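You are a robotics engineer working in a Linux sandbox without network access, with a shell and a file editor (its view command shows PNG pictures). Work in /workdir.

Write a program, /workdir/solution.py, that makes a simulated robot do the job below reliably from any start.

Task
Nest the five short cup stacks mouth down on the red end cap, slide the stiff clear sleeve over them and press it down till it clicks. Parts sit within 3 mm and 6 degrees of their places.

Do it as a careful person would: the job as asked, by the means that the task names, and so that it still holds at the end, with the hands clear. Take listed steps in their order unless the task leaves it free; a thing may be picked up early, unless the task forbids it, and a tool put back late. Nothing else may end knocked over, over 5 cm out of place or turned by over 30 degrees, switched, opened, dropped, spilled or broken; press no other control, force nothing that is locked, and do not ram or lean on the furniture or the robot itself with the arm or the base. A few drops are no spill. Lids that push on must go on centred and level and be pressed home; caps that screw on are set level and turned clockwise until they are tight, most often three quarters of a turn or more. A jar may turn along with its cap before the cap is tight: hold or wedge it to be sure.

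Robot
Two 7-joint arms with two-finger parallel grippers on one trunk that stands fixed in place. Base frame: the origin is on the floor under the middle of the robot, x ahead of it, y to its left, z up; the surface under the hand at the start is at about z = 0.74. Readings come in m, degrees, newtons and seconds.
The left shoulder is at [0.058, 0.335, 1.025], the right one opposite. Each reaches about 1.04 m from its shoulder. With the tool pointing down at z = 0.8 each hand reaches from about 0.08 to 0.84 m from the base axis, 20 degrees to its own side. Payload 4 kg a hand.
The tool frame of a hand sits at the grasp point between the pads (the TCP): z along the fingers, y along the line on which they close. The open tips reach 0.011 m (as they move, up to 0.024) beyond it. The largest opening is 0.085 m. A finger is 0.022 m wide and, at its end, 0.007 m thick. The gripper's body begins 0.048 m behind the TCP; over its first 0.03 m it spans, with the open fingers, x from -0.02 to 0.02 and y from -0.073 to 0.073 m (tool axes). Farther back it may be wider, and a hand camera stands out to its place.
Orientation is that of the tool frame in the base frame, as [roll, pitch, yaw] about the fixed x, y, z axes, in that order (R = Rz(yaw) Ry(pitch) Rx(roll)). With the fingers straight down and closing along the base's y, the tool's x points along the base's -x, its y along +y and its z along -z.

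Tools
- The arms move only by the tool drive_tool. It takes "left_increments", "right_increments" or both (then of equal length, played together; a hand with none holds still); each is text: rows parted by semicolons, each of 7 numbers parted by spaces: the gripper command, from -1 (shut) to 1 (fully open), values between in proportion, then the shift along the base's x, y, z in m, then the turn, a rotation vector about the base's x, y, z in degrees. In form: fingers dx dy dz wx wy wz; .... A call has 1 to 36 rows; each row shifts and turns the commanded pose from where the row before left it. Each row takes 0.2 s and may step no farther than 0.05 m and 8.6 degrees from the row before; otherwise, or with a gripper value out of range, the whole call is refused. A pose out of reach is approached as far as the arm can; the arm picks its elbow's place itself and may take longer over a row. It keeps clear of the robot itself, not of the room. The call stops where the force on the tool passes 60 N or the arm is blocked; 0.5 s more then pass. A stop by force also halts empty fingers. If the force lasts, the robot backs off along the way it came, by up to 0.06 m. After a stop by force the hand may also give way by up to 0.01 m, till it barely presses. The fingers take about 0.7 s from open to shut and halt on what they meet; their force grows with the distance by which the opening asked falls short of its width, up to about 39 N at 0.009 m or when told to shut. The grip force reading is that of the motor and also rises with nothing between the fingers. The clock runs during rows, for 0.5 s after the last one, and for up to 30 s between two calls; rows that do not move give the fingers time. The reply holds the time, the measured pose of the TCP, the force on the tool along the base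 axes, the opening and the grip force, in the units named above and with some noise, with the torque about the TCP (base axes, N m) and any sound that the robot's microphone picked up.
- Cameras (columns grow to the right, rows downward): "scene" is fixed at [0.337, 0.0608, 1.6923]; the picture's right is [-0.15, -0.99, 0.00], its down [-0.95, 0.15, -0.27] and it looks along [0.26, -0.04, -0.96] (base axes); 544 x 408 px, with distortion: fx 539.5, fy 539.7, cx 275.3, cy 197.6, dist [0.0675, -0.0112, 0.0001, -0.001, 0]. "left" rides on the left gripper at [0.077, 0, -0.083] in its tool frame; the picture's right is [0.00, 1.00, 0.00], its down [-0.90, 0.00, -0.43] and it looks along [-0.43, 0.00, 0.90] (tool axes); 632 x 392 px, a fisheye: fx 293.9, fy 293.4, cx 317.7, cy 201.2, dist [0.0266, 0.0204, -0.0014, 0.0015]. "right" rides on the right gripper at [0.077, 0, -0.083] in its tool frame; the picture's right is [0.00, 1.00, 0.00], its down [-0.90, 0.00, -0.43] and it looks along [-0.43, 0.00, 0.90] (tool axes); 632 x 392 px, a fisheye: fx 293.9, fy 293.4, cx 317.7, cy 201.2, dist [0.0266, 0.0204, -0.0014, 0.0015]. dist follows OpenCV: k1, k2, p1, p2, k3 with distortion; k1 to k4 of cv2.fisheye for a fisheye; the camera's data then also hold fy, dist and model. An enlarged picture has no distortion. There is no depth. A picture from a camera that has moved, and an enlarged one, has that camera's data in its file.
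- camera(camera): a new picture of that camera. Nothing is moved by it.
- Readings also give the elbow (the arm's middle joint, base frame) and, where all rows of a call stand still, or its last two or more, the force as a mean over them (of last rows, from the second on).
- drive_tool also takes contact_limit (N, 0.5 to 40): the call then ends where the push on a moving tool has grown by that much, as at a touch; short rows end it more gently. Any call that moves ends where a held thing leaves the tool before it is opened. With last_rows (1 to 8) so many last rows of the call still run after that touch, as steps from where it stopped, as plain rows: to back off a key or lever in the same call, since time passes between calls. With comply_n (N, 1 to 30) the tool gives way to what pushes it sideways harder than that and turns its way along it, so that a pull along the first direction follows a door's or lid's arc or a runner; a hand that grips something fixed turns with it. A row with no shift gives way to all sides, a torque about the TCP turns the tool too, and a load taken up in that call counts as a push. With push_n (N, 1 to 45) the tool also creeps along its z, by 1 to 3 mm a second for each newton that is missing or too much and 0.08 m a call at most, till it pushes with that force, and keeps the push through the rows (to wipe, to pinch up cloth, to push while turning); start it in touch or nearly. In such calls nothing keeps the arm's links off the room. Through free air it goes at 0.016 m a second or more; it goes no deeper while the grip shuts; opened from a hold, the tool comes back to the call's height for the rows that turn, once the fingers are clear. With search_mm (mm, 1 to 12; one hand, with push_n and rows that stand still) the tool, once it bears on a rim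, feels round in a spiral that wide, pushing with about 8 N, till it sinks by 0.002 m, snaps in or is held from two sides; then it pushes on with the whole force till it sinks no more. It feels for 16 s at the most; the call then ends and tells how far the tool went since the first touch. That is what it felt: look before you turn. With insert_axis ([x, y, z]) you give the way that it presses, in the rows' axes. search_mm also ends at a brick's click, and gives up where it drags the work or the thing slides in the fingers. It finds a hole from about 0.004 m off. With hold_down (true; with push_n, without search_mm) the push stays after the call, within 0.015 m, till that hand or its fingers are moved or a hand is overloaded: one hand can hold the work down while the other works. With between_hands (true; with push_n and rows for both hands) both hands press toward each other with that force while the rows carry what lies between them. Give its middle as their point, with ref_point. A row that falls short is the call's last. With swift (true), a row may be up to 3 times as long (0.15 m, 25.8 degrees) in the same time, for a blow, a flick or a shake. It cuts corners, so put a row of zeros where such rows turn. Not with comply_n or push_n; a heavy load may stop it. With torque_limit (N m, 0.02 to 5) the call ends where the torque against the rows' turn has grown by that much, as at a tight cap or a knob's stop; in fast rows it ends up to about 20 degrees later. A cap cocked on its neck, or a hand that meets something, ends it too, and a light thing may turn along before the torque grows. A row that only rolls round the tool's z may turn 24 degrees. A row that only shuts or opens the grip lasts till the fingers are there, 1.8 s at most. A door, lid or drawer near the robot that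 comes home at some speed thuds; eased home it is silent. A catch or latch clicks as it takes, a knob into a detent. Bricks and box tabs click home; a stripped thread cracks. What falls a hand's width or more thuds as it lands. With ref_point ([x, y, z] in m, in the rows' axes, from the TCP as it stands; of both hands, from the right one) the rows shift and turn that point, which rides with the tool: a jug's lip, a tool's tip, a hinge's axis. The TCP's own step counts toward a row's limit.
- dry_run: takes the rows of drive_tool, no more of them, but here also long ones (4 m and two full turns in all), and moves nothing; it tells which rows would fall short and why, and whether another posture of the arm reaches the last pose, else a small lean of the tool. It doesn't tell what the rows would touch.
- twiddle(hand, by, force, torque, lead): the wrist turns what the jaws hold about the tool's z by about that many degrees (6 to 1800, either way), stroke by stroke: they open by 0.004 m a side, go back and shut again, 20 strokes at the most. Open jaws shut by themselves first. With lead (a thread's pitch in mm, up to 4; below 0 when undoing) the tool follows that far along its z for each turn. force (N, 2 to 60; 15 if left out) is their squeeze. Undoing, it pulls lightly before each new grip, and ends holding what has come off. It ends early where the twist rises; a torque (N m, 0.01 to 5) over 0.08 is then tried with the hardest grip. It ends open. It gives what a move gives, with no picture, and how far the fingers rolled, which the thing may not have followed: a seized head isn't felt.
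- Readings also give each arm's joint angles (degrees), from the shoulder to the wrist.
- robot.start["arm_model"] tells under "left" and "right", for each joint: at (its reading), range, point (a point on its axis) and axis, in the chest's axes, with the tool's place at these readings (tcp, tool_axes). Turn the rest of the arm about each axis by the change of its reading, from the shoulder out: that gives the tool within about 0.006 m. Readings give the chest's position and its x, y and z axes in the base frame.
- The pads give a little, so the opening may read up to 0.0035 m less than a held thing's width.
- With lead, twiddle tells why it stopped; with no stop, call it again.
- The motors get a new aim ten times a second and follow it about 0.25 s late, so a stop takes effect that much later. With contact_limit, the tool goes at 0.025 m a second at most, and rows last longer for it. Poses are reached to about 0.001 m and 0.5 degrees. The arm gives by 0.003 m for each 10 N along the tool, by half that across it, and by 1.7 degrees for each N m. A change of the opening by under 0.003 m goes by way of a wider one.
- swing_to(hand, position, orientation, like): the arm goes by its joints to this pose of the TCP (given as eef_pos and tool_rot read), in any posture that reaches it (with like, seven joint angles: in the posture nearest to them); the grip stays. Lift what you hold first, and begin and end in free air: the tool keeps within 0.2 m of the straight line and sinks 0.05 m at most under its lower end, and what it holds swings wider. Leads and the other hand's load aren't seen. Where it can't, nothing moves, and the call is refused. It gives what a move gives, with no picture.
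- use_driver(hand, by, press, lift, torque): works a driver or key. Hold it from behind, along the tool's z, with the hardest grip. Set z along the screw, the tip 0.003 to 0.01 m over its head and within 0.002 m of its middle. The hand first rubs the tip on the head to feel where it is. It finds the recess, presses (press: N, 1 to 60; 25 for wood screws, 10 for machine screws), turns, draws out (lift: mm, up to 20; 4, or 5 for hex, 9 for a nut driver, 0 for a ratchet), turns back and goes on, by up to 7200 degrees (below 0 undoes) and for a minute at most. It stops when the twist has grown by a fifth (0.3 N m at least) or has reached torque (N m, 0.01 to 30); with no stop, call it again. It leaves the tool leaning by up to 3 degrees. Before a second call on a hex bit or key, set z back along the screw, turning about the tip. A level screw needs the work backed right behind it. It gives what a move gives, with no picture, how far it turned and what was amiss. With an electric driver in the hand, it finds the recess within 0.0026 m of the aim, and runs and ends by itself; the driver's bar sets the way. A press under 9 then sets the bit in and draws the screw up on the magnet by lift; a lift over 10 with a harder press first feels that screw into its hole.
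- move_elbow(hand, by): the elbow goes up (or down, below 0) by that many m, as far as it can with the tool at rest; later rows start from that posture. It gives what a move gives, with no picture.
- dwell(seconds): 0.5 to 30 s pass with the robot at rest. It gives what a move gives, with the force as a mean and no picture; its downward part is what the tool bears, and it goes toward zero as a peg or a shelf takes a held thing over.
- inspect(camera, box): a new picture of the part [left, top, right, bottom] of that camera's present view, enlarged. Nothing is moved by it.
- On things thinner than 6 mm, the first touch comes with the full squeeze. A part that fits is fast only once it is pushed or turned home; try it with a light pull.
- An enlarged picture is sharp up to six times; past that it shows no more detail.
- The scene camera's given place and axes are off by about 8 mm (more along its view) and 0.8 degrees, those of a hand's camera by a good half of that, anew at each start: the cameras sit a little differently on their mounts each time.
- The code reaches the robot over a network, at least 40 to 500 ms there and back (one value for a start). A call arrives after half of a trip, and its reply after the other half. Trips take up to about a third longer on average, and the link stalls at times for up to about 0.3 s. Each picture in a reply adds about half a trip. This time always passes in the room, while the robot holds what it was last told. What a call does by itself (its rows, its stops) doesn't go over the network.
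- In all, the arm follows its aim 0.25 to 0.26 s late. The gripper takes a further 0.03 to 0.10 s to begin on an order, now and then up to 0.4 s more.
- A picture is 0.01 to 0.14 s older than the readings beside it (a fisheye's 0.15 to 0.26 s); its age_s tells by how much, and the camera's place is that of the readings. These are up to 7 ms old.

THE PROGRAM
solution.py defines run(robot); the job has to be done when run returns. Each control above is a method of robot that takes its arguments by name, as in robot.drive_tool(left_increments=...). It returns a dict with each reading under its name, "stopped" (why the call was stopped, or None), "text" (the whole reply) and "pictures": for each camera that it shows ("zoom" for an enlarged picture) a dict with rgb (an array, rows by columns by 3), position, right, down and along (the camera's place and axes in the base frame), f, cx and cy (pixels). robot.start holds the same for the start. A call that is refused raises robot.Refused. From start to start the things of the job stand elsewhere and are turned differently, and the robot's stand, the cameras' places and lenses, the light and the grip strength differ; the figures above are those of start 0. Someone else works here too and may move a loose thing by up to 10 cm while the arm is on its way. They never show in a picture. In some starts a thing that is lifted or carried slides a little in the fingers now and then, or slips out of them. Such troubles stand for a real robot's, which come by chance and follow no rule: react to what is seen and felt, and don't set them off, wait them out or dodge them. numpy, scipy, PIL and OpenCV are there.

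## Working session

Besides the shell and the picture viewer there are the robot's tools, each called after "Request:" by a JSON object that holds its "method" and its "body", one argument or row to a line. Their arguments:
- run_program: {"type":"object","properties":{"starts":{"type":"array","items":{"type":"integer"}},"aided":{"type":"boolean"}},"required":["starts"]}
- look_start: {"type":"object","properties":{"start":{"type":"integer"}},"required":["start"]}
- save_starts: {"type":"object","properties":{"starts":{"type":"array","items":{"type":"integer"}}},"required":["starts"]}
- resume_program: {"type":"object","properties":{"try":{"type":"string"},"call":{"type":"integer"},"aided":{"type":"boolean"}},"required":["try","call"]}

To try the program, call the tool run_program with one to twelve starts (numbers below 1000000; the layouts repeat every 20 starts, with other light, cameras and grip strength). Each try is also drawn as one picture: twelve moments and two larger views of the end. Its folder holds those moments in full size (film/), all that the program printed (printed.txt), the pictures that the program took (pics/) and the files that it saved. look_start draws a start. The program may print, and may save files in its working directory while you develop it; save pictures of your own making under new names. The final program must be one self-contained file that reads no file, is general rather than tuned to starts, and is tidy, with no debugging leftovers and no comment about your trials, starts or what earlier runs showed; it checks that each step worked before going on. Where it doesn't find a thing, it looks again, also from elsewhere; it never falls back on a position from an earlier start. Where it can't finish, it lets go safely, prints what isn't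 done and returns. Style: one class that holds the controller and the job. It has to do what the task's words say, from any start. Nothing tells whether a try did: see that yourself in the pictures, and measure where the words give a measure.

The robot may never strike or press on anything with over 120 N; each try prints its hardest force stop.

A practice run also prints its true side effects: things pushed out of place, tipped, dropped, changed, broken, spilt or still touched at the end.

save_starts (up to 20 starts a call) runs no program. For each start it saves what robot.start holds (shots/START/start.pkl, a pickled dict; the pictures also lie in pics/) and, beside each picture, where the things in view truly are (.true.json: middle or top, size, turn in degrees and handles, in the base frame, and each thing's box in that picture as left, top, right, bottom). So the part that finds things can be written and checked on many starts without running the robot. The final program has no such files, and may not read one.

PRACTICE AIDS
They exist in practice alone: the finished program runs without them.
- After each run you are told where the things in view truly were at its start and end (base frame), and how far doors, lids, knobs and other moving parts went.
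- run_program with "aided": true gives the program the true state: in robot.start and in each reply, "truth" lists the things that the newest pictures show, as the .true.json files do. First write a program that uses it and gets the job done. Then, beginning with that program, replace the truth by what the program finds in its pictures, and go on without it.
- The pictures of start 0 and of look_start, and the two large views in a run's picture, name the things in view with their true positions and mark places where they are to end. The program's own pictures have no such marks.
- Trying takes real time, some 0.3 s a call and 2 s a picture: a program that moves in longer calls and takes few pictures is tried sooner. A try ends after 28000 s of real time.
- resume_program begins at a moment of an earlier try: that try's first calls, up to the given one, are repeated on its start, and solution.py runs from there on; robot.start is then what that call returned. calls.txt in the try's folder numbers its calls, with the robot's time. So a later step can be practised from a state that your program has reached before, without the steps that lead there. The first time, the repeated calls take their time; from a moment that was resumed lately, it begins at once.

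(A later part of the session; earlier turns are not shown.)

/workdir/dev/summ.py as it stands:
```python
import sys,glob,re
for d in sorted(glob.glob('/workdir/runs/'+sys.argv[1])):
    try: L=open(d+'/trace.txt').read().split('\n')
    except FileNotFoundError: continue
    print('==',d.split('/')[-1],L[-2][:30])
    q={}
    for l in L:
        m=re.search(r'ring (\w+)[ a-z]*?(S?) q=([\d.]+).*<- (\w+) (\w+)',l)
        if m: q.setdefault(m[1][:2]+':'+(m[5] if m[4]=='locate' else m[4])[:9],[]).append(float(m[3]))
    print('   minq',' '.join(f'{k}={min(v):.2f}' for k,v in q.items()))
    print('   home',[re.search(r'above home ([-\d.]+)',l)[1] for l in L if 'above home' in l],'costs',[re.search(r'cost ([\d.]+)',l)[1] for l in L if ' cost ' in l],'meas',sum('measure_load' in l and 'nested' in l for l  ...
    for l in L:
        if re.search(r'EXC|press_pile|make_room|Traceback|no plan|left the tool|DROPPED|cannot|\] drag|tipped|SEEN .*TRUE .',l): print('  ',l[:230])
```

Request:
{"method": "run_program", "body": {
  "starts": [335,336,337,338,339,340,341,342,343,344,345,346],
  "aided": true
}}

```text
start 335: the program ran to its end; ended at 330 s after 220 calls; force stops 0; side effects: none; picture: runs/031_start335/film.png
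truly, at the start (base frame, m): five-cup stack middle [0.583, 0.335, 0.773], turned -95.0 degrees; five-cup stack middle [0.666, 0.42, 0.773], turned 169.0 degrees; five-cup stack middle [0.619, 0.227, 0.773], turned -43.0 degrees; five-cup stack middle [0.727, 0.313, 0.773], turned -83.0 degrees; five-cup stack middle [0.558, 0.115, 0.773], turned 170.0 degrees; stiff clear sleeve middle [0.578, 0.025, 0.819], turned 43.0 degrees; brass cone nut middle [0.435, 0.71, 0.861], turned -90.0 degrees; red scrap tray middle [0.435, 0.59, 0.751], turned -90.0 degrees; nylon pilot cone middle [0.435, 0.71, 0.835], turned -90.0 degrees; new curling die middle [0.435, 0.71, 0.81], turned -90.0 degrees; red sleeve end cap middle [0.72, 0.085, 0.756], turned -90.0 degrees; curling punch leaflet middle [0.704, 0.75, 0.873], turned -90.0 degrees
truly, at the end (base frame, m): five-cup stack middle [0.721, 0.085, 0.848], turned -120.0 degrees; five-cup stack middle [0.721, 0.085, 0.869], turned 128.0 degrees; five-cup stack middle [0.72, 0.084, 0.806], turned -60.0 degrees; five-cup stack middle [0.72, 0.084, 0.827], turned -96.0 degrees; five-cup stack middle [0.72, 0.084, 0.785], turned -172.0 degrees; stiff clear sleeve middle [0.72, 0.085, 0.831], turned 54.0 degrees; red hose plug middle [0.465, -0.462, 0.748], turned -180.0 degrees; yellow hose plug middle [0.385, -0.452, 0.748], turned -180.0 degrees; nylon pilot cone middle [0.435, 0.71, 0.835], turned -90.0 degrees; blue hose plug middle [0.545, -0.457, 0.748], turned -180.0 degrees; red scrap tray middle [0.435, 0.59, 0.751], turned -90.0 degrees; new curling die middle [0.435, 0.71, 0.81], turned -90.0 degrees
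Done: the stacks are nested on the cap and the sleeve has clicked home.

start 336: the program ran to its end; ended at 424 s after 273 calls; force stops 0; side effects: none; picture: runs/031_start336/film.png
truly, at the start (base frame, m): five-cup stack middle [0.565, 0.171, 0.773], turned -84.0 degrees; five-cup stack middle [0.641, 0.27, 0.773], turned -10.0 degrees; five-cup stack middle [0.651, 0.154, 0.773], turned -67.0 degrees; five-cup stack middle [0.749, 0.26, 0.773], turned 147.0 degrees; five-cup stack middle [0.552, 0.09, 0.773], turned -14.0 degrees; stiff clear sleeve middle [0.619, -0.117, 0.819], turned 107.0 degrees; red scrap tray middle [0.385, 0.54, 0.751], turned -90.0 degrees; brass cone nut middle [0.385, 0.66, 0.861], turned -90.0 degrees; red sleeve end cap middle [0.67, 0.035, 0.756], turned -90.0 degrees; nylon pilot cone middle [0.385, 0.66, 0.835], turned -90.0 degrees; new curling die middle [0.385, 0.66, 0.81], turned -90.0 degrees; sleeving leaflet middle [0.844, -0.016, 0.873], turned -95.0 degrees; curling punch leaflet middle [0.653, 0.7, 0.873], turned -90.0 degrees; blue hose plug middle [0.495, -0.507, 0.748], turned -180.0 degrees; red hose plug middle [0.415, -0.512, 0.748], turned -180.0 degrees
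truly, at the end (base frame, m): five-cup stack middle [0.67, 0.034, 0.827], turned -91.0 degrees; five-cup stack middle [0.67, 0.034, 0.848], turned -68.0 degrees; five-cup stack middle [0.67, 0.035, 0.785], turned -74.0 degrees; five-cup stack middle [0.671, 0.034, 0.869], turned 131.0 degrees; five-cup stack middle [0.67, 0.035, 0.806], turned -24.0 degrees; stiff clear sleeve middle [0.67, 0.035, 0.831], turned 117.0 degrees; red hose plug middle [0.415, -0.512, 0.748], turned -180.0 degrees; blue hose plug middle [0.495, -0.507, 0.748], turned -180.0 degrees; red scrap tray middle [0.385, 0.54, 0.751], turned -90.0 degrees; yellow hose plug middle [0.335, -0.502, 0.748], turned -180.0 degrees; curling punch leaflet middle [0.653, 0.7, 0.873], turned -90.0 degrees
Setback: a cup stack is no longer where it was.
Setback: the cup stack slipped out of the fingers.
Done: the stacks are nested on the cap and the sleeve has clicked home.

start 337: the program ran to its end; ended at 357 s after 219 calls; force stops 0; side effects: none; picture: runs/031_start337/film.png
truly, at the start (base frame, m): five-cup stack middle [0.585, 0.225, 0.773], turned 145.0 degrees; five-cup stack middle [0.715, 0.279, 0.773], turned 56.0 degrees; five-cup stack middle [0.721, 0.153, 0.773], turned 72.0 degrees; five-cup stack middle [0.718, 0.378, 0.773], turned -4.0 degrees; five-cup stack middle [0.639, 0.061, 0.773], turned 71.0 degrees; stiff clear sleeve middle [0.648, -0.111, 0.819], turned -14.0 degrees; red sleeve end cap middle [0.72, 0.035, 0.756], turned -90.0 degrees; brass cone nut middle [0.435, 0.66, 0.861], turned -90.0 degrees; red scrap tray middle [0.435, 0.54, 0.751], turned -90.0 degrees; nylon pilot cone middle [0.435, 0.66, 0.835], turned -90.0 degrees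; new curling die middle [0.435, 0.66, 0.81], turned -90.0 degrees; sleeving leaflet middle [0.924, 0.035, 0.873], turned -90.0 degrees
truly, at the end (base frame, m): five-cup stack middle [0.72, 0.036, 0.827], turned 131.0 degrees; five-cup stack middle [0.72, 0.036, 0.848], turned 19.0 degrees; five-cup stack middle [0.72, 0.036, 0.806], turned 63.0 degrees; five-cup stack middle [0.72, 0.037, 0.869], turned -48.0 degrees; five-cup stack middle [0.72, 0.035, 0.785], turned 72.0 degrees; stiff clear sleeve middle [0.72, 0.035, 0.831], turned -6.0 degrees; yellow hose plug middle [0.385, -0.502, 0.748], turned -180.0 degrees; red hose plug middle [0.465, -0.512, 0.748], turned -180.0 degrees; red scrap tray middle [0.435, 0.54, 0.751], turned -90.0 degrees; blue hose plug middle [0.545, -0.507, 0.748], turned -180.0 degrees; curling punch leaflet middle [0.704, 0.7, 0.873], turned -90.0 degrees; worn curling die middle [0.435, 0.765, 0.748], turned -78.0 degrees
Done: the stacks are nested on the cap and the sleeve has clicked home.

start 338: the program ran to its end; ended at 332 s after 215 calls; force stops 0; side effects: none; picture: runs/031_start338/film.png
truly, at the start (base frame, m): five-cup stack middle [0.73, 0.268, 0.773], turned -156.0 degrees; five-cup stack middle [0.572, 0.254, 0.773], turned 12.0 degrees; five-cup stack middle [0.648, 0.15, 0.773], turned 128.0 degrees; five-cup stack middle [0.79, 0.352, 0.773], turned -139.0 degrees; five-cup stack middle [0.636, -0.032, 0.773], turned -85.0 degrees; stiff clear sleeve middle [0.655, -0.114, 0.819], turned 90.0 degrees; red sleeve end cap middle [0.72, 0.035, 0.756], turned -90.0 degrees; red scrap tray middle [0.435, 0.54, 0.751], turned -90.0 degrees; blue hose plug middle [0.545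, -0.507, 0.748], turned -180.0 degrees; red hose plug middle [0.465, -0.512, 0.748], turned -180.0 degrees; yellow hose plug middle [0.385, -0.502, 0.748], turned -180.0 degrees; brass cone nut middle [0.435, 0.66, 0.861], turned -90.0 degrees
truly, at the end (base frame, m): five-cup stack middle [0.719, 0.036, 0.827], turned -171.0 degrees; five-cup stack middle [0.719, 0.036, 0.848], turned 1.0 degrees; five-cup stack middle [0.719, 0.036, 0.806], turned 122.0 degrees; five-cup stack middle [0.719, 0.036, 0.869], turned -171.0 degrees; five-cup stack middle [0.719, 0.035, 0.785], turned -65.0 degrees; stiff clear sleeve middle [0.72, 0.035, 0.831], turned 99.0 degrees; red hose plug middle [0.465, -0.512, 0.748], turned -180.0 degrees; yellow hose plug middle [0.385, -0.502, 0.748], turned -180.0 degrees; red scrap tray middle [0.435, 0.54, 0.751], turned -90.0 degrees; blue hose plug middle [0.545, -0.507, 0.748], turned -180.0 degrees; curling punch leaflet middle [0.703, 0.7, 0.873], turned -90.0 degrees
Done: the stacks are nested on the cap and the sleeve has clicked home.

start 339: the program ran to its end; ended at 405 s after 244 calls; force stops 0; side effects: none; picture: runs/031_start339/film.png
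truly, at the start (base frame, m): five-cup stack middle [0.582, 0.132, 0.773], turned -133.0 degrees; five-cup stack middle [0.69, 0.093, 0.773], turned 34.0 degrees; five-cup stack middle [0.74, -0.009, 0.773], turned -170.0 degrees; five-cup stack middle [0.68, 0.198, 0.773], turned -96.0 degrees; five-cup stack middle [0.591, -0.095, 0.773], turned -151.0 degrees; stiff clear sleeve middle [0.712, -0.361, 0.819], turned 120.0 degrees; red sleeve end cap middle [0.72, -0.115, 0.756], turned -90.0 degrees; red scrap tray middle [0.435, 0.39, 0.751], turned -90.0 degrees; brass cone nut middle [0.435, 0.51, 0.861], turned -90.0 degrees; nylon pilot cone middle [0.435, 0.51, 0.835], turned -90.0 degrees; new curling die middle [0.435, 0.51, 0.81], turned -90.0 degrees
truly, at the end (base frame, m): five-cup stack middle [0.721, -0.114, 0.848], turned -147.0 degrees; five-cup stack middle [0.721, -0.114, 0.827], turned 25.0 degrees; five-cup stack middle [0.72, -0.114, 0.806], turned -178.0 degrees; five-cup stack middle [0.721, -0.114, 0.869], turned -140.0 degrees; five-cup stack middle [0.72, -0.114, 0.785], turned -155.0 degrees; stiff clear sleeve middle [0.72, -0.115, 0.831], turned 142.0 degrees; red scrap tray middle [0.435, 0.39, 0.751], turned -90.0 degrees; yellow hose plug middle [0.385, -0.652, 0.748], turned -180.0 degrees; curling punch leaflet middle [0.704, 0.55, 0.873], turned -90.0 degrees; red hose plug middle [0.465, -0.662, 0.748], turned -180.0 degrees; blue hose plug middle [0.545, -0.657, 0.748], turned -180.0 degrees
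Setback: a cup stack is no longer where it was.
Done: the stacks are nested on the cap and the sleeve has clicked home.

start 340: the program ran to its end; ended at 359 s after 217 calls; force stops 0; side effects: none; picture: runs/031_start340/film.png
truly, at the start (base frame, m): five-cup stack middle [0.602, 0.177, 0.773], turned 136.0 degrees; five-cup stack middle [0.647, 0.308, 0.773], turned -174.0 degrees; five-cup stack middle [0.711, 0.078, 0.773], turned 66.0 degrees; five-cup stack middle [0.76, 0.278, 0.773], turned -32.0 degrees; five-cup stack middle [0.576, 0.086, 0.773], turned 95.0 degrees; stiff clear sleeve middle [0.574, -0.223, 0.819], turned 109.0 degrees; brass cone nut middle [0.385, 0.61, 0.861], turned -90.0 degrees; red scrap tray middle [0.385, 0.49, 0.751], turned -90.0 degrees; nylon pilot cone middle [0.385, 0.61, 0.835], turned -90.0 degrees; new curling die middle [0.385, 0.61, 0.81], turned -90.0 degrees; red sleeve end cap middle [0.67, -0.015, 0.756], turned -90.0 degrees; curling punch leaflet middle [0.653, 0.65, 0.873], turned -90.0 degrees; sleeving leaflet middle [0.868, -0.027, 0.873], turned -91.0 degrees
truly, at the end (base frame, m): five-cup stack middle [0.67, -0.013, 0.827], turned 131.0 degrees; five-cup stack middle [0.67, -0.013, 0.869], turned 161.0 degrees; five-cup stack middle [0.67, -0.014, 0.785], turned 40.0 degrees; five-cup stack middle [0.67, -0.013, 0.848], turned -57.0 degrees; five-cup stack middle [0.67, -0.014, 0.806], turned 63.0 degrees; stiff clear sleeve middle [0.67, -0.014, 0.831], turned 124.0 degrees; nylon pilot cone middle [0.385, 0.61, 0.835], turned -90.0 degrees; new curling die middle [0.385, 0.61, 0.81], turned -90.0 degrees; red scrap tray middle [0.385, 0.49, 0.751],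 turned -90.0 degrees; red hose plug middle [0.415, -0.562, 0.748], turned -180.0 degrees; blue hose plug middle [0.495, -0.557, 0.748], turned -180.0 degrees; yellow hose plug middle [0.335, -0.552, 0.748], turned -180.0 degrees; curling punch leaflet middle [0.653, 0.65, 0.873], turned -90.0 degrees; worn curling die middle [0.385, 0.715, 0.748], turned -78.0 degrees
Done: the stacks are nested on the cap and the sleeve has clicked home.

start 341: the program ran to its end; ended at 519 s after 262 calls; force stops 0; side effects: none; picture: runs/031_start341/film.png
truly, at the start (base frame, m): five-cup stack middle [0.564, 0.273, 0.773], turned -15.0 degrees; five-cup stack middle [0.586, 0.378, 0.773], turned 68.0 degrees; five-cup stack middle [0.731, 0.2, 0.773], turned -29.0 degrees; five-cup stack middle [0.675, 0.407, 0.773], turned -91.0 degrees; five-cup stack middle [0.614, 0.128, 0.773], turned 29.0 degrees; stiff clear sleeve middle [0.727, -0.112, 0.819], turned -141.0 degrees; red sleeve end cap middle [0.72, 0.085, 0.756], turned -90.0 degrees; red scrap tray middle [0.435, 0.59, 0.751], turned -90.0 degrees
truly, at the end (base frame, m): five-cup stack middle [0.719, 0.085, 0.827], turned -29.0 degrees; five-cup stack middle [0.719, 0.085, 0.848], turned 43.0 degrees; five-cup stack middle [0.719, 0.085, 0.806], turned -37.0 degrees; five-cup stack middle [0.719, 0.085, 0.869], turned -161.0 degrees; five-cup stack middle [0.72, 0.086, 0.785], turned 30.0 degrees; stiff clear sleeve middle [0.72, 0.085, 0.831], turned -131.0 degrees; red hose plug middle [0.465, -0.462, 0.748], turned -180.0 degrees; yellow hose plug middle [0.385, -0.452, 0.748], turned -180.0 degrees; nylon pilot cone middle [0.435, 0.71, 0.835], turned -90.0 degrees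; blue hose plug middle [0.545, -0.457, 0.748], turned -180.0 degrees; red scrap tray middle [0.435, 0.59, 0.751], turned -90.0 degrees; new curling die middle [0.435, 0.71, 0.81], turned -90.0 degrees
Setback: the cup stack slipped out of the fingers.
Done: the stacks are nested on the cap and the sleeve has clicked home.

start 342: the program ran to its end; ended at 370 s after 224 calls; force stops 0; side effects: none; picture: runs/031_start342/film.png
truly, at the start (base frame, m): five-cup stack middle [0.565, 0.148, 0.773], turned 110.0 degrees; five-cup stack middle [0.619, 0.294, 0.773], turned -115.0 degrees; five-cup stack middle [0.685, 0.145, 0.773], turned -24.0 degrees; five-cup stack middle [0.722, 0.231, 0.773], turned 67.0 degrees; five-cup stack middle [0.515, -0.148, 0.773], turned 13.0 degrees; stiff clear sleeve middle [0.648, -0.145, 0.819], turned 107.0 degrees; red sleeve end cap middle [0.67, -0.015, 0.756], turned -90.0 degrees; red scrap tray middle [0.385, 0.49, 0.751], turned -90.0 degrees; sleeving leaflet middle [0.849, -0.043, 0.873], turned -86.0 degrees; brass cone nut middle [0.385, 0.61, 0.861], turned -90.0 degrees; nylon pilot cone middle [0.385, 0.61, 0.835], turned -90.0 degrees; new curling die middle [0.385, 0.61, 0.81], turned -90.0 degrees
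truly, at the end (base frame, m): five-cup stack middle [0.669, -0.015, 0.806], turned 100.0 degrees; five-cup stack middle [0.67, -0.015, 0.869], turned -139.0 degrees; five-cup stack middle [0.669, -0.015, 0.785], turned -54.0 degrees; five-cup stack middle [0.67, -0.015, 0.848], turned 49.0 degrees; five-cup stack middle [0.67, -0.015, 0.827], turned 19.0 degrees; stiff clear sleeve middle [0.67, -0.015, 0.831], turned 117.0 degrees; red scrap tray middle [0.385, 0.49, 0.751], turned -90.0 degrees; red hose plug middle [0.415, -0.562, 0.748], turned -180.0 degrees; blue hose plug middle [0.495, -0.557, 0.748], turned -180.0 degrees; yellow hose plug middle [0.335, -0.552, 0.748], turned -180.0 degrees; curling punch leaflet middle [0.654, 0.65, 0.873], turned -90.0 degrees; worn curling die middle [0.385, 0.715, 0.748], turned -78.0 degrees
Done: the stacks are nested on the cap and the sleeve has clicked home.

start 343: the program ran to its end; ended at 1281 s after 582 calls; force stops 0; side effects: none; picture: runs/031_start343/film.png
truly, at the start (base frame, m): five-cup stack middle [0.517, -0.026, 0.773], turned 109.0 degrees; five-cup stack middle [0.662, 0.184, 0.773], turned -29.0 degrees; five-cup stack middle [0.644, 0.073, 0.773], turned -37.0 degrees; five-cup stack middle [0.853, 0.198, 0.773], turned -12.0 degrees; five-cup stack middle [0.582, -0.301, 0.773], turned 179.0 degrees; stiff clear sleeve middle [0.632, -0.157, 0.819], turned -11.0 degrees; red scrap tray middle [0.385, 0.44, 0.751], turned -90.0 degrees; red sleeve end cap middle [0.67, -0.065, 0.756], turned -90.0 degrees; brass cone nut middle [0.385, 0.56, 0.861], turned -90.0 degrees; blue hose plug middle [0.495, -0.607, 0.748], turned -180.0 degrees; red hose plug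 middle [0.415, -0.612, 0.748], turned -180.0 degrees; nylon pilot cone middle [0.385, 0.56, 0.835], turned -90.0 degrees; yellow hose plug middle [0.335, -0.602, 0.748], turned -180.0 degrees; new curling die middle [0.385, 0.56, 0.81], turned -90.0 degrees
truly, at the end (base frame, m): five-cup stack middle [0.669, -0.065, 0.806], turned 69.0 degrees; five-cup stack middle [0.669, -0.065, 0.848], turned -85.0 degrees; five-cup stack middle [0.669, -0.065, 0.785], turned -60.0 degrees; five-cup stack middle [0.669, -0.065, 0.869], turned -3.0 degrees; five-cup stack middle [0.669, -0.065, 0.827], turned -179.0 degrees; stiff clear sleeve middle [0.67, -0.065, 0.831], turned 5.0 degrees; red scrap tray middle [0.385, 0.44, 0.751], turned -90.0 degrees; red hose plug middle [0.415, -0.612, 0.748], turned -180.0 degrees; curling punch leaflet middle [0.653, 0.6, 0.873], turned -90.0 degrees; blue hose plug middle [0.495, -0.607, 0.748], turned -180.0 degrees; yellow hose plug middle [0.335, -0.602, 0.748], turned -180.0 degrees
Setback: a cup stack is no longer where it was.
Setback: the cup stack slipped out of the fingers.
Done: the stacks are nested on the cap and the sleeve has clicked home.

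start 344: the program ran to its end; ended at 523 s after 278 calls; force stops 0; side effects: none; picture: runs/031_start344/film.png
truly, at the start (base frame, m): five-cup stack middle [0.522, 0.044, 0.773], turned 144.0 degrees; five-cup stack middle [0.554, 0.175, 0.773], turned -18.0 degrees; five-cup stack middle [0.64, 0.026, 0.773], turned -43.0 degrees; five-cup stack middle [0.85, 0.119, 0.773], turned -133.0 degrees; five-cup stack middle [0.581, -0.074, 0.773], turned 151.0 degrees; stiff clear sleeve middle [0.546, -0.235, 0.819], turned -168.0 degrees; red sleeve end cap middle [0.67, -0.115, 0.756], turned -90.0 degrees; red scrap tray middle [0.385, 0.39, 0.751], turned -90.0 degrees; brass cone nut middle [0.385, 0.51, 0.861], turned -90.0 degrees
truly, at the end (base frame, m): five-cup stack middle [0.67, -0.115, 0.827], turned 140.0 degrees; five-cup stack middle [0.67, -0.115, 0.869], turned -54.0 degrees; five-cup stack middle [0.67, -0.115, 0.785], turned -55.0 degrees; five-cup stack middle [0.67, -0.115, 0.848], turned -151.0 degrees; five-cup stack middle [0.67, -0.115, 0.806], turned 162.0 degrees; stiff clear sleeve middle [0.67, -0.115, 0.831], turned -160.0 degrees; brass cone nut middle [0.385, 0.51, 0.861], turned -90.0 degrees; nylon pilot cone middle [0.385, 0.51, 0.835], turned -90.0 degrees; new curling die middle [0.385, 0.51, 0.81], turned -90.0 degrees; red scrap tray middle [0.385, 0.39, 0.751], turned -90.0 degrees; curling punch leaflet middle [0.654, 0.55, 0.873], turned -90.0 degrees; worn curling die middle [0.385, 0.615, 0.748], turned -78.0 degrees; red hose plug middle [0.415, -0.662, 0.748], turned -180.0 degrees; blue hose plug middle [0.495, -0.657, 0.748], turned -180.0 degrees; yellow hose plug middle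 [0.335, -0.652, 0.748], turned -180.0 degrees
Setback: a cup stack is no longer where it was.
Setback: the cup stack slipped out of the fingers.
Done: the stacks are nested on the cap and the sleeve has clicked home.

start 345: the program ran to its end; ended at 390 s after 229 calls; force stops 0; side effects: none; picture: runs/031_start345/film.png
truly, at the start (base frame, m): five-cup stack middle [0.545, 0.121, 0.773], turned -4.0 degrees; five-cup stack middle [0.657, 0.187, 0.773], turned -139.0 degrees; five-cup stack middle [0.554, -0.035, 0.773], turned 30.0 degrees; five-cup stack middle [0.653, 0.088, 0.773], turned -167.0 degrees; five-cup stack middle [0.552, -0.296, 0.773], turned 141.0 degrees; stiff clear sleeve middle [0.669, -0.219, 0.819], turned 50.0 degrees; blue hose plug middle [0.495, -0.607, 0.748], turned -180.0 degrees; red hose plug middle [0.415, -0.612, 0.748], turned -180.0 degrees; yellow hose plug middle [0.335, -0.602, 0.748], turned -180.0 degrees; red sleeve end cap middle [0.67, -0.065, 0.756], turned -90.0 degrees; sleeving leaflet middle [0.851, -0.124, 0.873], turned -89.0 degrees
truly, at the end (base frame, m): five-cup stack middle [0.67, -0.065, 0.827], turned -17.0 degrees; five-cup stack middle [0.67, -0.065, 0.848], turned -160.0 degrees; five-cup stack middle [0.67, -0.065, 0.785], turned 23.0 degrees; five-cup stack middle [0.67, -0.065, 0.806], turned -180.0 degrees; five-cup stack middle [0.67, -0.065, 0.869], turned 163.0 degrees; stiff clear sleeve middle [0.67, -0.065, 0.831], turned 61.0 degrees; red scrap tray middle [0.385, 0.44, 0.751], turned -90.0 degrees; curling punch leaflet middle [0.653, 0.6, 0.873], turned -90.0 degrees; red hose plug middle [0.415, -0.612, 0.748], turned -180.0 degrees;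 blue hose plug middle [0.495, -0.607, 0.748], turned -180.0 degrees; yellow hose plug middle [0.335, -0.602, 0.748], turned -180.0 degrees
Done: the stacks are nested on the cap and the sleeve has clicked home.

start 346: the program ran to its end; ended at 635 s after 375 calls; force stops 0; side effects: none; picture: runs/031_start346/film.png
truly, at the start (base frame, m): five-cup stack middle [0.539, 0.101, 0.773], turned -141.0 degrees; five-cup stack middle [0.666, 0.089, 0.773], turned -79.0 degrees; five-cup stack middle [0.666, -0.003, 0.773], turned 163.0 degrees; five-cup stack middle [0.705, 0.195, 0.773], turned 107.0 degrees; five-cup stack middle [0.533, -0.237, 0.773], turned -146.0 degrees; stiff clear sleeve middle [0.626, -0.253, 0.819], turned -123.0 degrees; red scrap tray middle [0.385, 0.39, 0.751], turned -90.0 degrees; brass cone nut middle [0.385, 0.51, 0.861], turned -90.0 degrees; red sleeve end cap middle [0.67, -0.115, 0.756], turned -90.0 degrees; nylon pilot cone middle [0.385, 0.51, 0.835], turned -90.0 degrees; new curling die middle [0.385, 0.51, 0.81], turned -90.0 degrees
truly, at the end (base frame, m): five-cup stack middle [0.67, -0.114, 0.848], turned -149.0 degrees; five-cup stack middle [0.67, -0.114, 0.827], turned -95.0 degrees; five-cup stack middle [0.671, -0.114, 0.785], turned 139.0 degrees; five-cup stack middle [0.67, -0.114, 0.869], turned 39.0 degrees; five-cup stack middle [0.67, -0.114, 0.806], turned -138.0 degrees; stiff clear sleeve middle [0.67, -0.115, 0.831], turned -111.0 degrees; brass cone nut middle [0.385, 0.51, 0.861], turned -90.0 degrees; nylon pilot cone middle [0.385, 0.51, 0.835], turned -90.0 degrees; new curling die middle [0.385, 0.51, 0.81], turned -90.0 degrees; curling punch leaflet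 middle [0.654, 0.55, 0.873], turned -90.0 degrees; red scrap tray middle [0.385, 0.39, 0.751], turned -90.0 degrees; worn curling die middle [0.385, 0.615, 0.748], turned -78.0 degrees; red hose plug middle [0.415, -0.662, 0.748], turned -180.0 degrees; blue hose plug middle [0.495, -0.657, 0.748], turned -180.0 degrees; yellow hose plug middle [0.335, -0.652, 0.748], turned -180.0 degrees
Setback: the cup stack slipped out of the fingers.
Setback: the cup stack slipped out of the fingers.
Done: the stacks are nested on the cap and the sleeve has clicked home.
```

```bash
cd /workdir/dev; ls; python3 summ.py '031*' | tail -80
```

```text
a.png
b.png
base.py
build.sh
calls.py
exp_catch.py
exp_drop.py
exp_hang.py
exp_lay.py
exp_mouth.py
exp_slip.py
exp_slot.py
exp_watch.py
geo.py
geo2.py
geo3.py
harness.py
m0.png
m12.png
m18.png
m6.png
mkres.py
mont.py
p1_head.py
prog.py
prog_v1.py
prog_v2.py
prog_v3.py
prog_v4.py
prog_v5.py
prog_v6.py
prog_v7.py
replay.py
rings.py
summ.py
surv.py
t1.py
t10.py
t11.py
t12.py
t12.sh
t13.py
t14.py
t15.py
t16.py
t17.py
t18.py
t19.py
t2.py
t20.py
t21.py
t3.py
t4.py
t5.py
t6.py
t7.py
t8.py
t8.sh
t9.py
== 031_start335 [220 330.1] cpu 17.46816744100
   minq en:work=0.97 en:calibrate=0.94 fi:straddle=0.76 fi:measure_l=0.58 fi:inspect_p=0.83 cl:straddle=0.94 mo:measure_l=0.88 cl:measure_l=0.78 cl:inspect_p=0.99
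   home ['0.8', '24.0', '7.1', '5.4', '3.0', '1.4'] costs ['0.8', '0.0', '0.0', '0.0', '0.3', '0.0'] meas 6
== 031_start336 [273 424.1] cpu 31.55831611399
   minq en:work=0.97 en:calibrate=0.92 fi:straddle=0.78 fi:measure_l=0.61 fi:inspect_p=0.83 cl:straddle=0.55 mo:measure_l=0.85 cl:measure_l=0.70 cl:inspect_p=1.00
   home ['0.3', '3.7', '1.0', '2.9', '1.2', '0.8'] costs ['0.7', '1.0', '0.0', '0.0', '0.0', '0.2', '0.0', '0.2'] meas 6
   [ 79 128.0]    EXC RuntimeError('a cup stack is no longer where it was')
   [160 245.9]    ! None stopped in row 7 (left hand): the held thing left the tool; the comman [0.6699, 0.1472, 0.7997] [0.1, 0.5, 0.6]
   [160 245.9]    EXC RuntimeError('the cup stack slipped out of the fingers')
== 031_start337 [219 357.3] cpu 17.347448279
   minq en:work=0.96 en:calibrate=0.85 fi:straddle=0.80 fi:measure_l=0.65 fi:inspect_p=0.78 cl:straddle=0.61 mo:measure_l=0.97 cl:measure_l=0.58 cl:inspect_p=1.00
   home ['0.7', '1.0', '0.8', '-0.3', '1.6', '0.3'] costs ['0.7', '0.0', '0.0', '0.3', '0.4', '0.2'] meas 6
== 031_start338 [215 332.3] cpu 17.69779044300
   minq en:work=0.97 en:calibrate=0.90 fi:straddle=0.81 fi:measure_l=0.71 fi:inspect_p=0.85 cl:straddle=0.62 mo:measure_l=0.93 cl:measure_l=0.56 cl:inspect_p=1.00
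   home ['0.3', '2.5', '1.6', '3.3', '5.2', '1.1'] costs ['1.5', '0.0', '0.0', '0.0', '0.0', '0.2'] meas 6
== 031_start339 [244 405.1] cpu 24.85746014
   minq en:work=0.83 en:calibrate=0.93 en:inspect_p=1.00 fi:straddle=0.85 fi:measure_l=0.63 fi:inspect_p=0.89 cl:straddle=0.78 mo:measure_l=0.90 cl:measure_l=0.73 cl:inspect_p=1.00
   home ['0.4', '4.7', '3.9', '2.3', '4.0', '0.9'] costs ['0.9', '0.9', '1.4', '1.2', '1.0', '1.0', '0.2'] meas 6
   [ 55  99.5]    EXC RuntimeError('a cup stack is no longer where it was')
== 031_start340 [217 358.4] cpu 18.37018514399
   minq en:work=0.93 en:calibrate=0.83 fi:straddle=0.78 fi:measure_l=0.59 fi:inspect_p=0.86 cl:straddle=0.75 mo:measure_l=0.88 cl:measure_l=0.54 cl:inspect_p=0.93
   home ['0.8', '5.5', '4.3', '4.6', '5.5', '-0.4'] costs ['0.9', '0.6', '0.0', '0.0', '0.0', '0.2'] meas 6
== 031_start341 [262 518.8] cpu 24.560838427
   minq en:work=0.97 en:calibrate=0.91 fi:straddle=0.77 fi:measure_l=0.60 fi:inspect_p=0.86 cl:straddle=0.59 mo:measure_l=0.94 cl:measure_l=0.60 cl:inspect_p=0.99
   home ['-0.2', '1.2', '1.9', '-1.1', '4.6', '2.3'] costs ['0.7', '0.0', '0.0', '0.0', '0.0', '0.2', '0.5'] meas 7
   [163 316.0]    ! None stopped in row 10 (left hand): the held thing left the tool; the comma [0.7188, 0.1971, 0.8021] [0.2, -0.2, 0.0]
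   [163 316.0]    EXC RuntimeError('the cup stack slipped out of the fingers')
== 031_start342 [224 369.4] cpu 17.854095863
   minq en:work=0.96 en:calibrate=0.95 fi:straddle=0.78 fi:measure_l=0.56 fi:inspect_p=0.93 cl:straddle=0.78 mo:measure_l=0.88 cl:measure_l=0.51 cl:inspect_p=0.97
   home ['0.7', '0.2', '-1.2', '1.0', '-0.0', '0.5'] costs ['0.9', '0.0', '0.3', '0.2', '0.0', '0.2'] meas 6
== 031_start343 [582 1281.1] cpu 145.722797937
   minq en:work=0.85 en:calibrate=0.86 fi:straddle=0.71 fi:measure_l=0.56 fi:inspect_p=0.76 cl:straddle=0.56 mo:measure_l=0.88 cl:measure_l=0.78 cl:inspect_p=0.97
   home ['-0.1', '0.5', '-0.5', '4.0', '3.5', '0.1'] costs ['0.8', '0.7', '0.7', '4.0', '0.5', '0.7', '0.2', '0.2', '0.2', '1.0', '0.2', '0.9', '0.0', '1.2', '2.1', '7.0', '1.2'] meas 6
   [ 76 165.9]    EXC RuntimeError('a cup stack is no longer where it was')
   [160 350.4]    ! None stopped in row 4 (left hand): the held thing left the tool; the comman [0.6651, 0.1441, 0.802] [-0.4, 1.3, -1.3]
   [160 350.4]    EXC RuntimeError('the cup stack slipped out of the fingers')
   [208 457.1]    no plan
   [244 524.4]    no plan
   [278 598.9]    no plan
   [310 671.3]    no plan
   [344 743.8]    no plan
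   [378 820.5]    no plan
   [412 896.8]    no plan
   [445 970.2]    no plan
   [477 1042.8]    no plan
== 031_start344 [278 523.0] cpu 31.84913853299
   minq en:work=0.88 en:calibrate=0.96 en:inspect_p=1.00 fi:straddle=0.83 fi:measure_l=0.51 fi:inspect_p=0.86 cl:straddle=0.73 mo:measure_l=0.82 cl:measure_l=0.53 cl:inspect_p=0.97
   home ['2.3', '1.5', '3.0', '-0.7', '1.4', '0.0'] costs ['0.9', '1.2', '1.6', '0.0', '1.3', '0.2', '0.3', '0.0'] meas 6
   [ 55 116.2]    EXC RuntimeError('a cup stack is no longer where it was')
   [192 363.1]    ! None stopped in row 1 (left hand): the held thing left the tool; the comman [0.6358, -0.0089, 0.8018] [0.5, 0.1, 0.3]
   [192 363.1]    EXC RuntimeError('the cup stack slipped out of the fingers')
== 031_start345 [229 389.6] cpu 18.23457644900
   minq en:work=0.94 en:calibrate=0.85 fi:straddle=0.72 fi:measure_l=0.66 fi:inspect_p=0.88 cl:straddle=0.58 mo:measure_l=0.89 cl:measure_l=0.51 cl:inspect_p=0.93
   home ['0.9', '5.1', '2.7', '-1.9', '5.2', '3.7'] costs ['0.9', '0.8', '0.2', '0.0', '0.2', '0.0'] meas 6
== 031_start346 [375 634.9] cpu 97.331082295
   minq en:work=0.90 en:calibrate=0.90 fi:straddle=0.80 fi:measure_l=0.53 fi:inspect_p=0.83 cl:straddle=0.70 mo:measure_l=0.99 cl:measure_l=0.65 cl:inspect_p=1.00
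   home ['0.9', '0.4', '0.8', '7.5', '0.0', '0.7'] costs ['1.0', '0.0', '0.2', '0.0', '0.2', '6.3', '8.7', '0.4', '0.0', '0.0'] meas 6
   [168 255.8]    ! thud stopped in row 6 (left hand): the held thing left the tool; the comman [0.6685, -0.1141, 0.9476] [-0.2, 0.3, -0.2]
   [168 255.8]    EXC RuntimeError('the cup stack slipped out of the fingers')
   [200 307.0]    SEEN c[649  28 761]@109/-0.1 n=2 TRUE f[0.649, 0.025, 0.763]/99
   [202 332.0]    tipped [-3.2  9.4 -1.3] -> [521.2  -6.7 756.8] [-8.   5.8 -1.3] grip 0.017 z [ 0.4 -1.2 -9.9] [ 1.  -0.7 -9.9] x [ 3.2 -9.4  1.3] [ 8.  -5.8  1.3]
   [244 400.6]    SEEN c[553 -27 761]@142/-0.1 n=2 TRUE f[0.553, -0.028, 0.763]/99
   [246 426.0]    tipped [-7.8  6.1 -1.3] -> [522.5  87.8 805.2] [ 0.  0. 10.] grip 0.017 z [ 6.5 -5.1 -5.7] [ 1.5  6.5 -7.4] x [ 4.5 -3.5  8.2] [-1.7 -7.2 -6.7]
   [290 508.8]    ! None stopped in row 7 (left hand): the held thing left the tool; the comman [0.6026, -0.0265, 0.9464] [0.4, 0.3, 0.3]
   [290 508.8]    EXC RuntimeError('the cup stack slipped out of the fingers')
```

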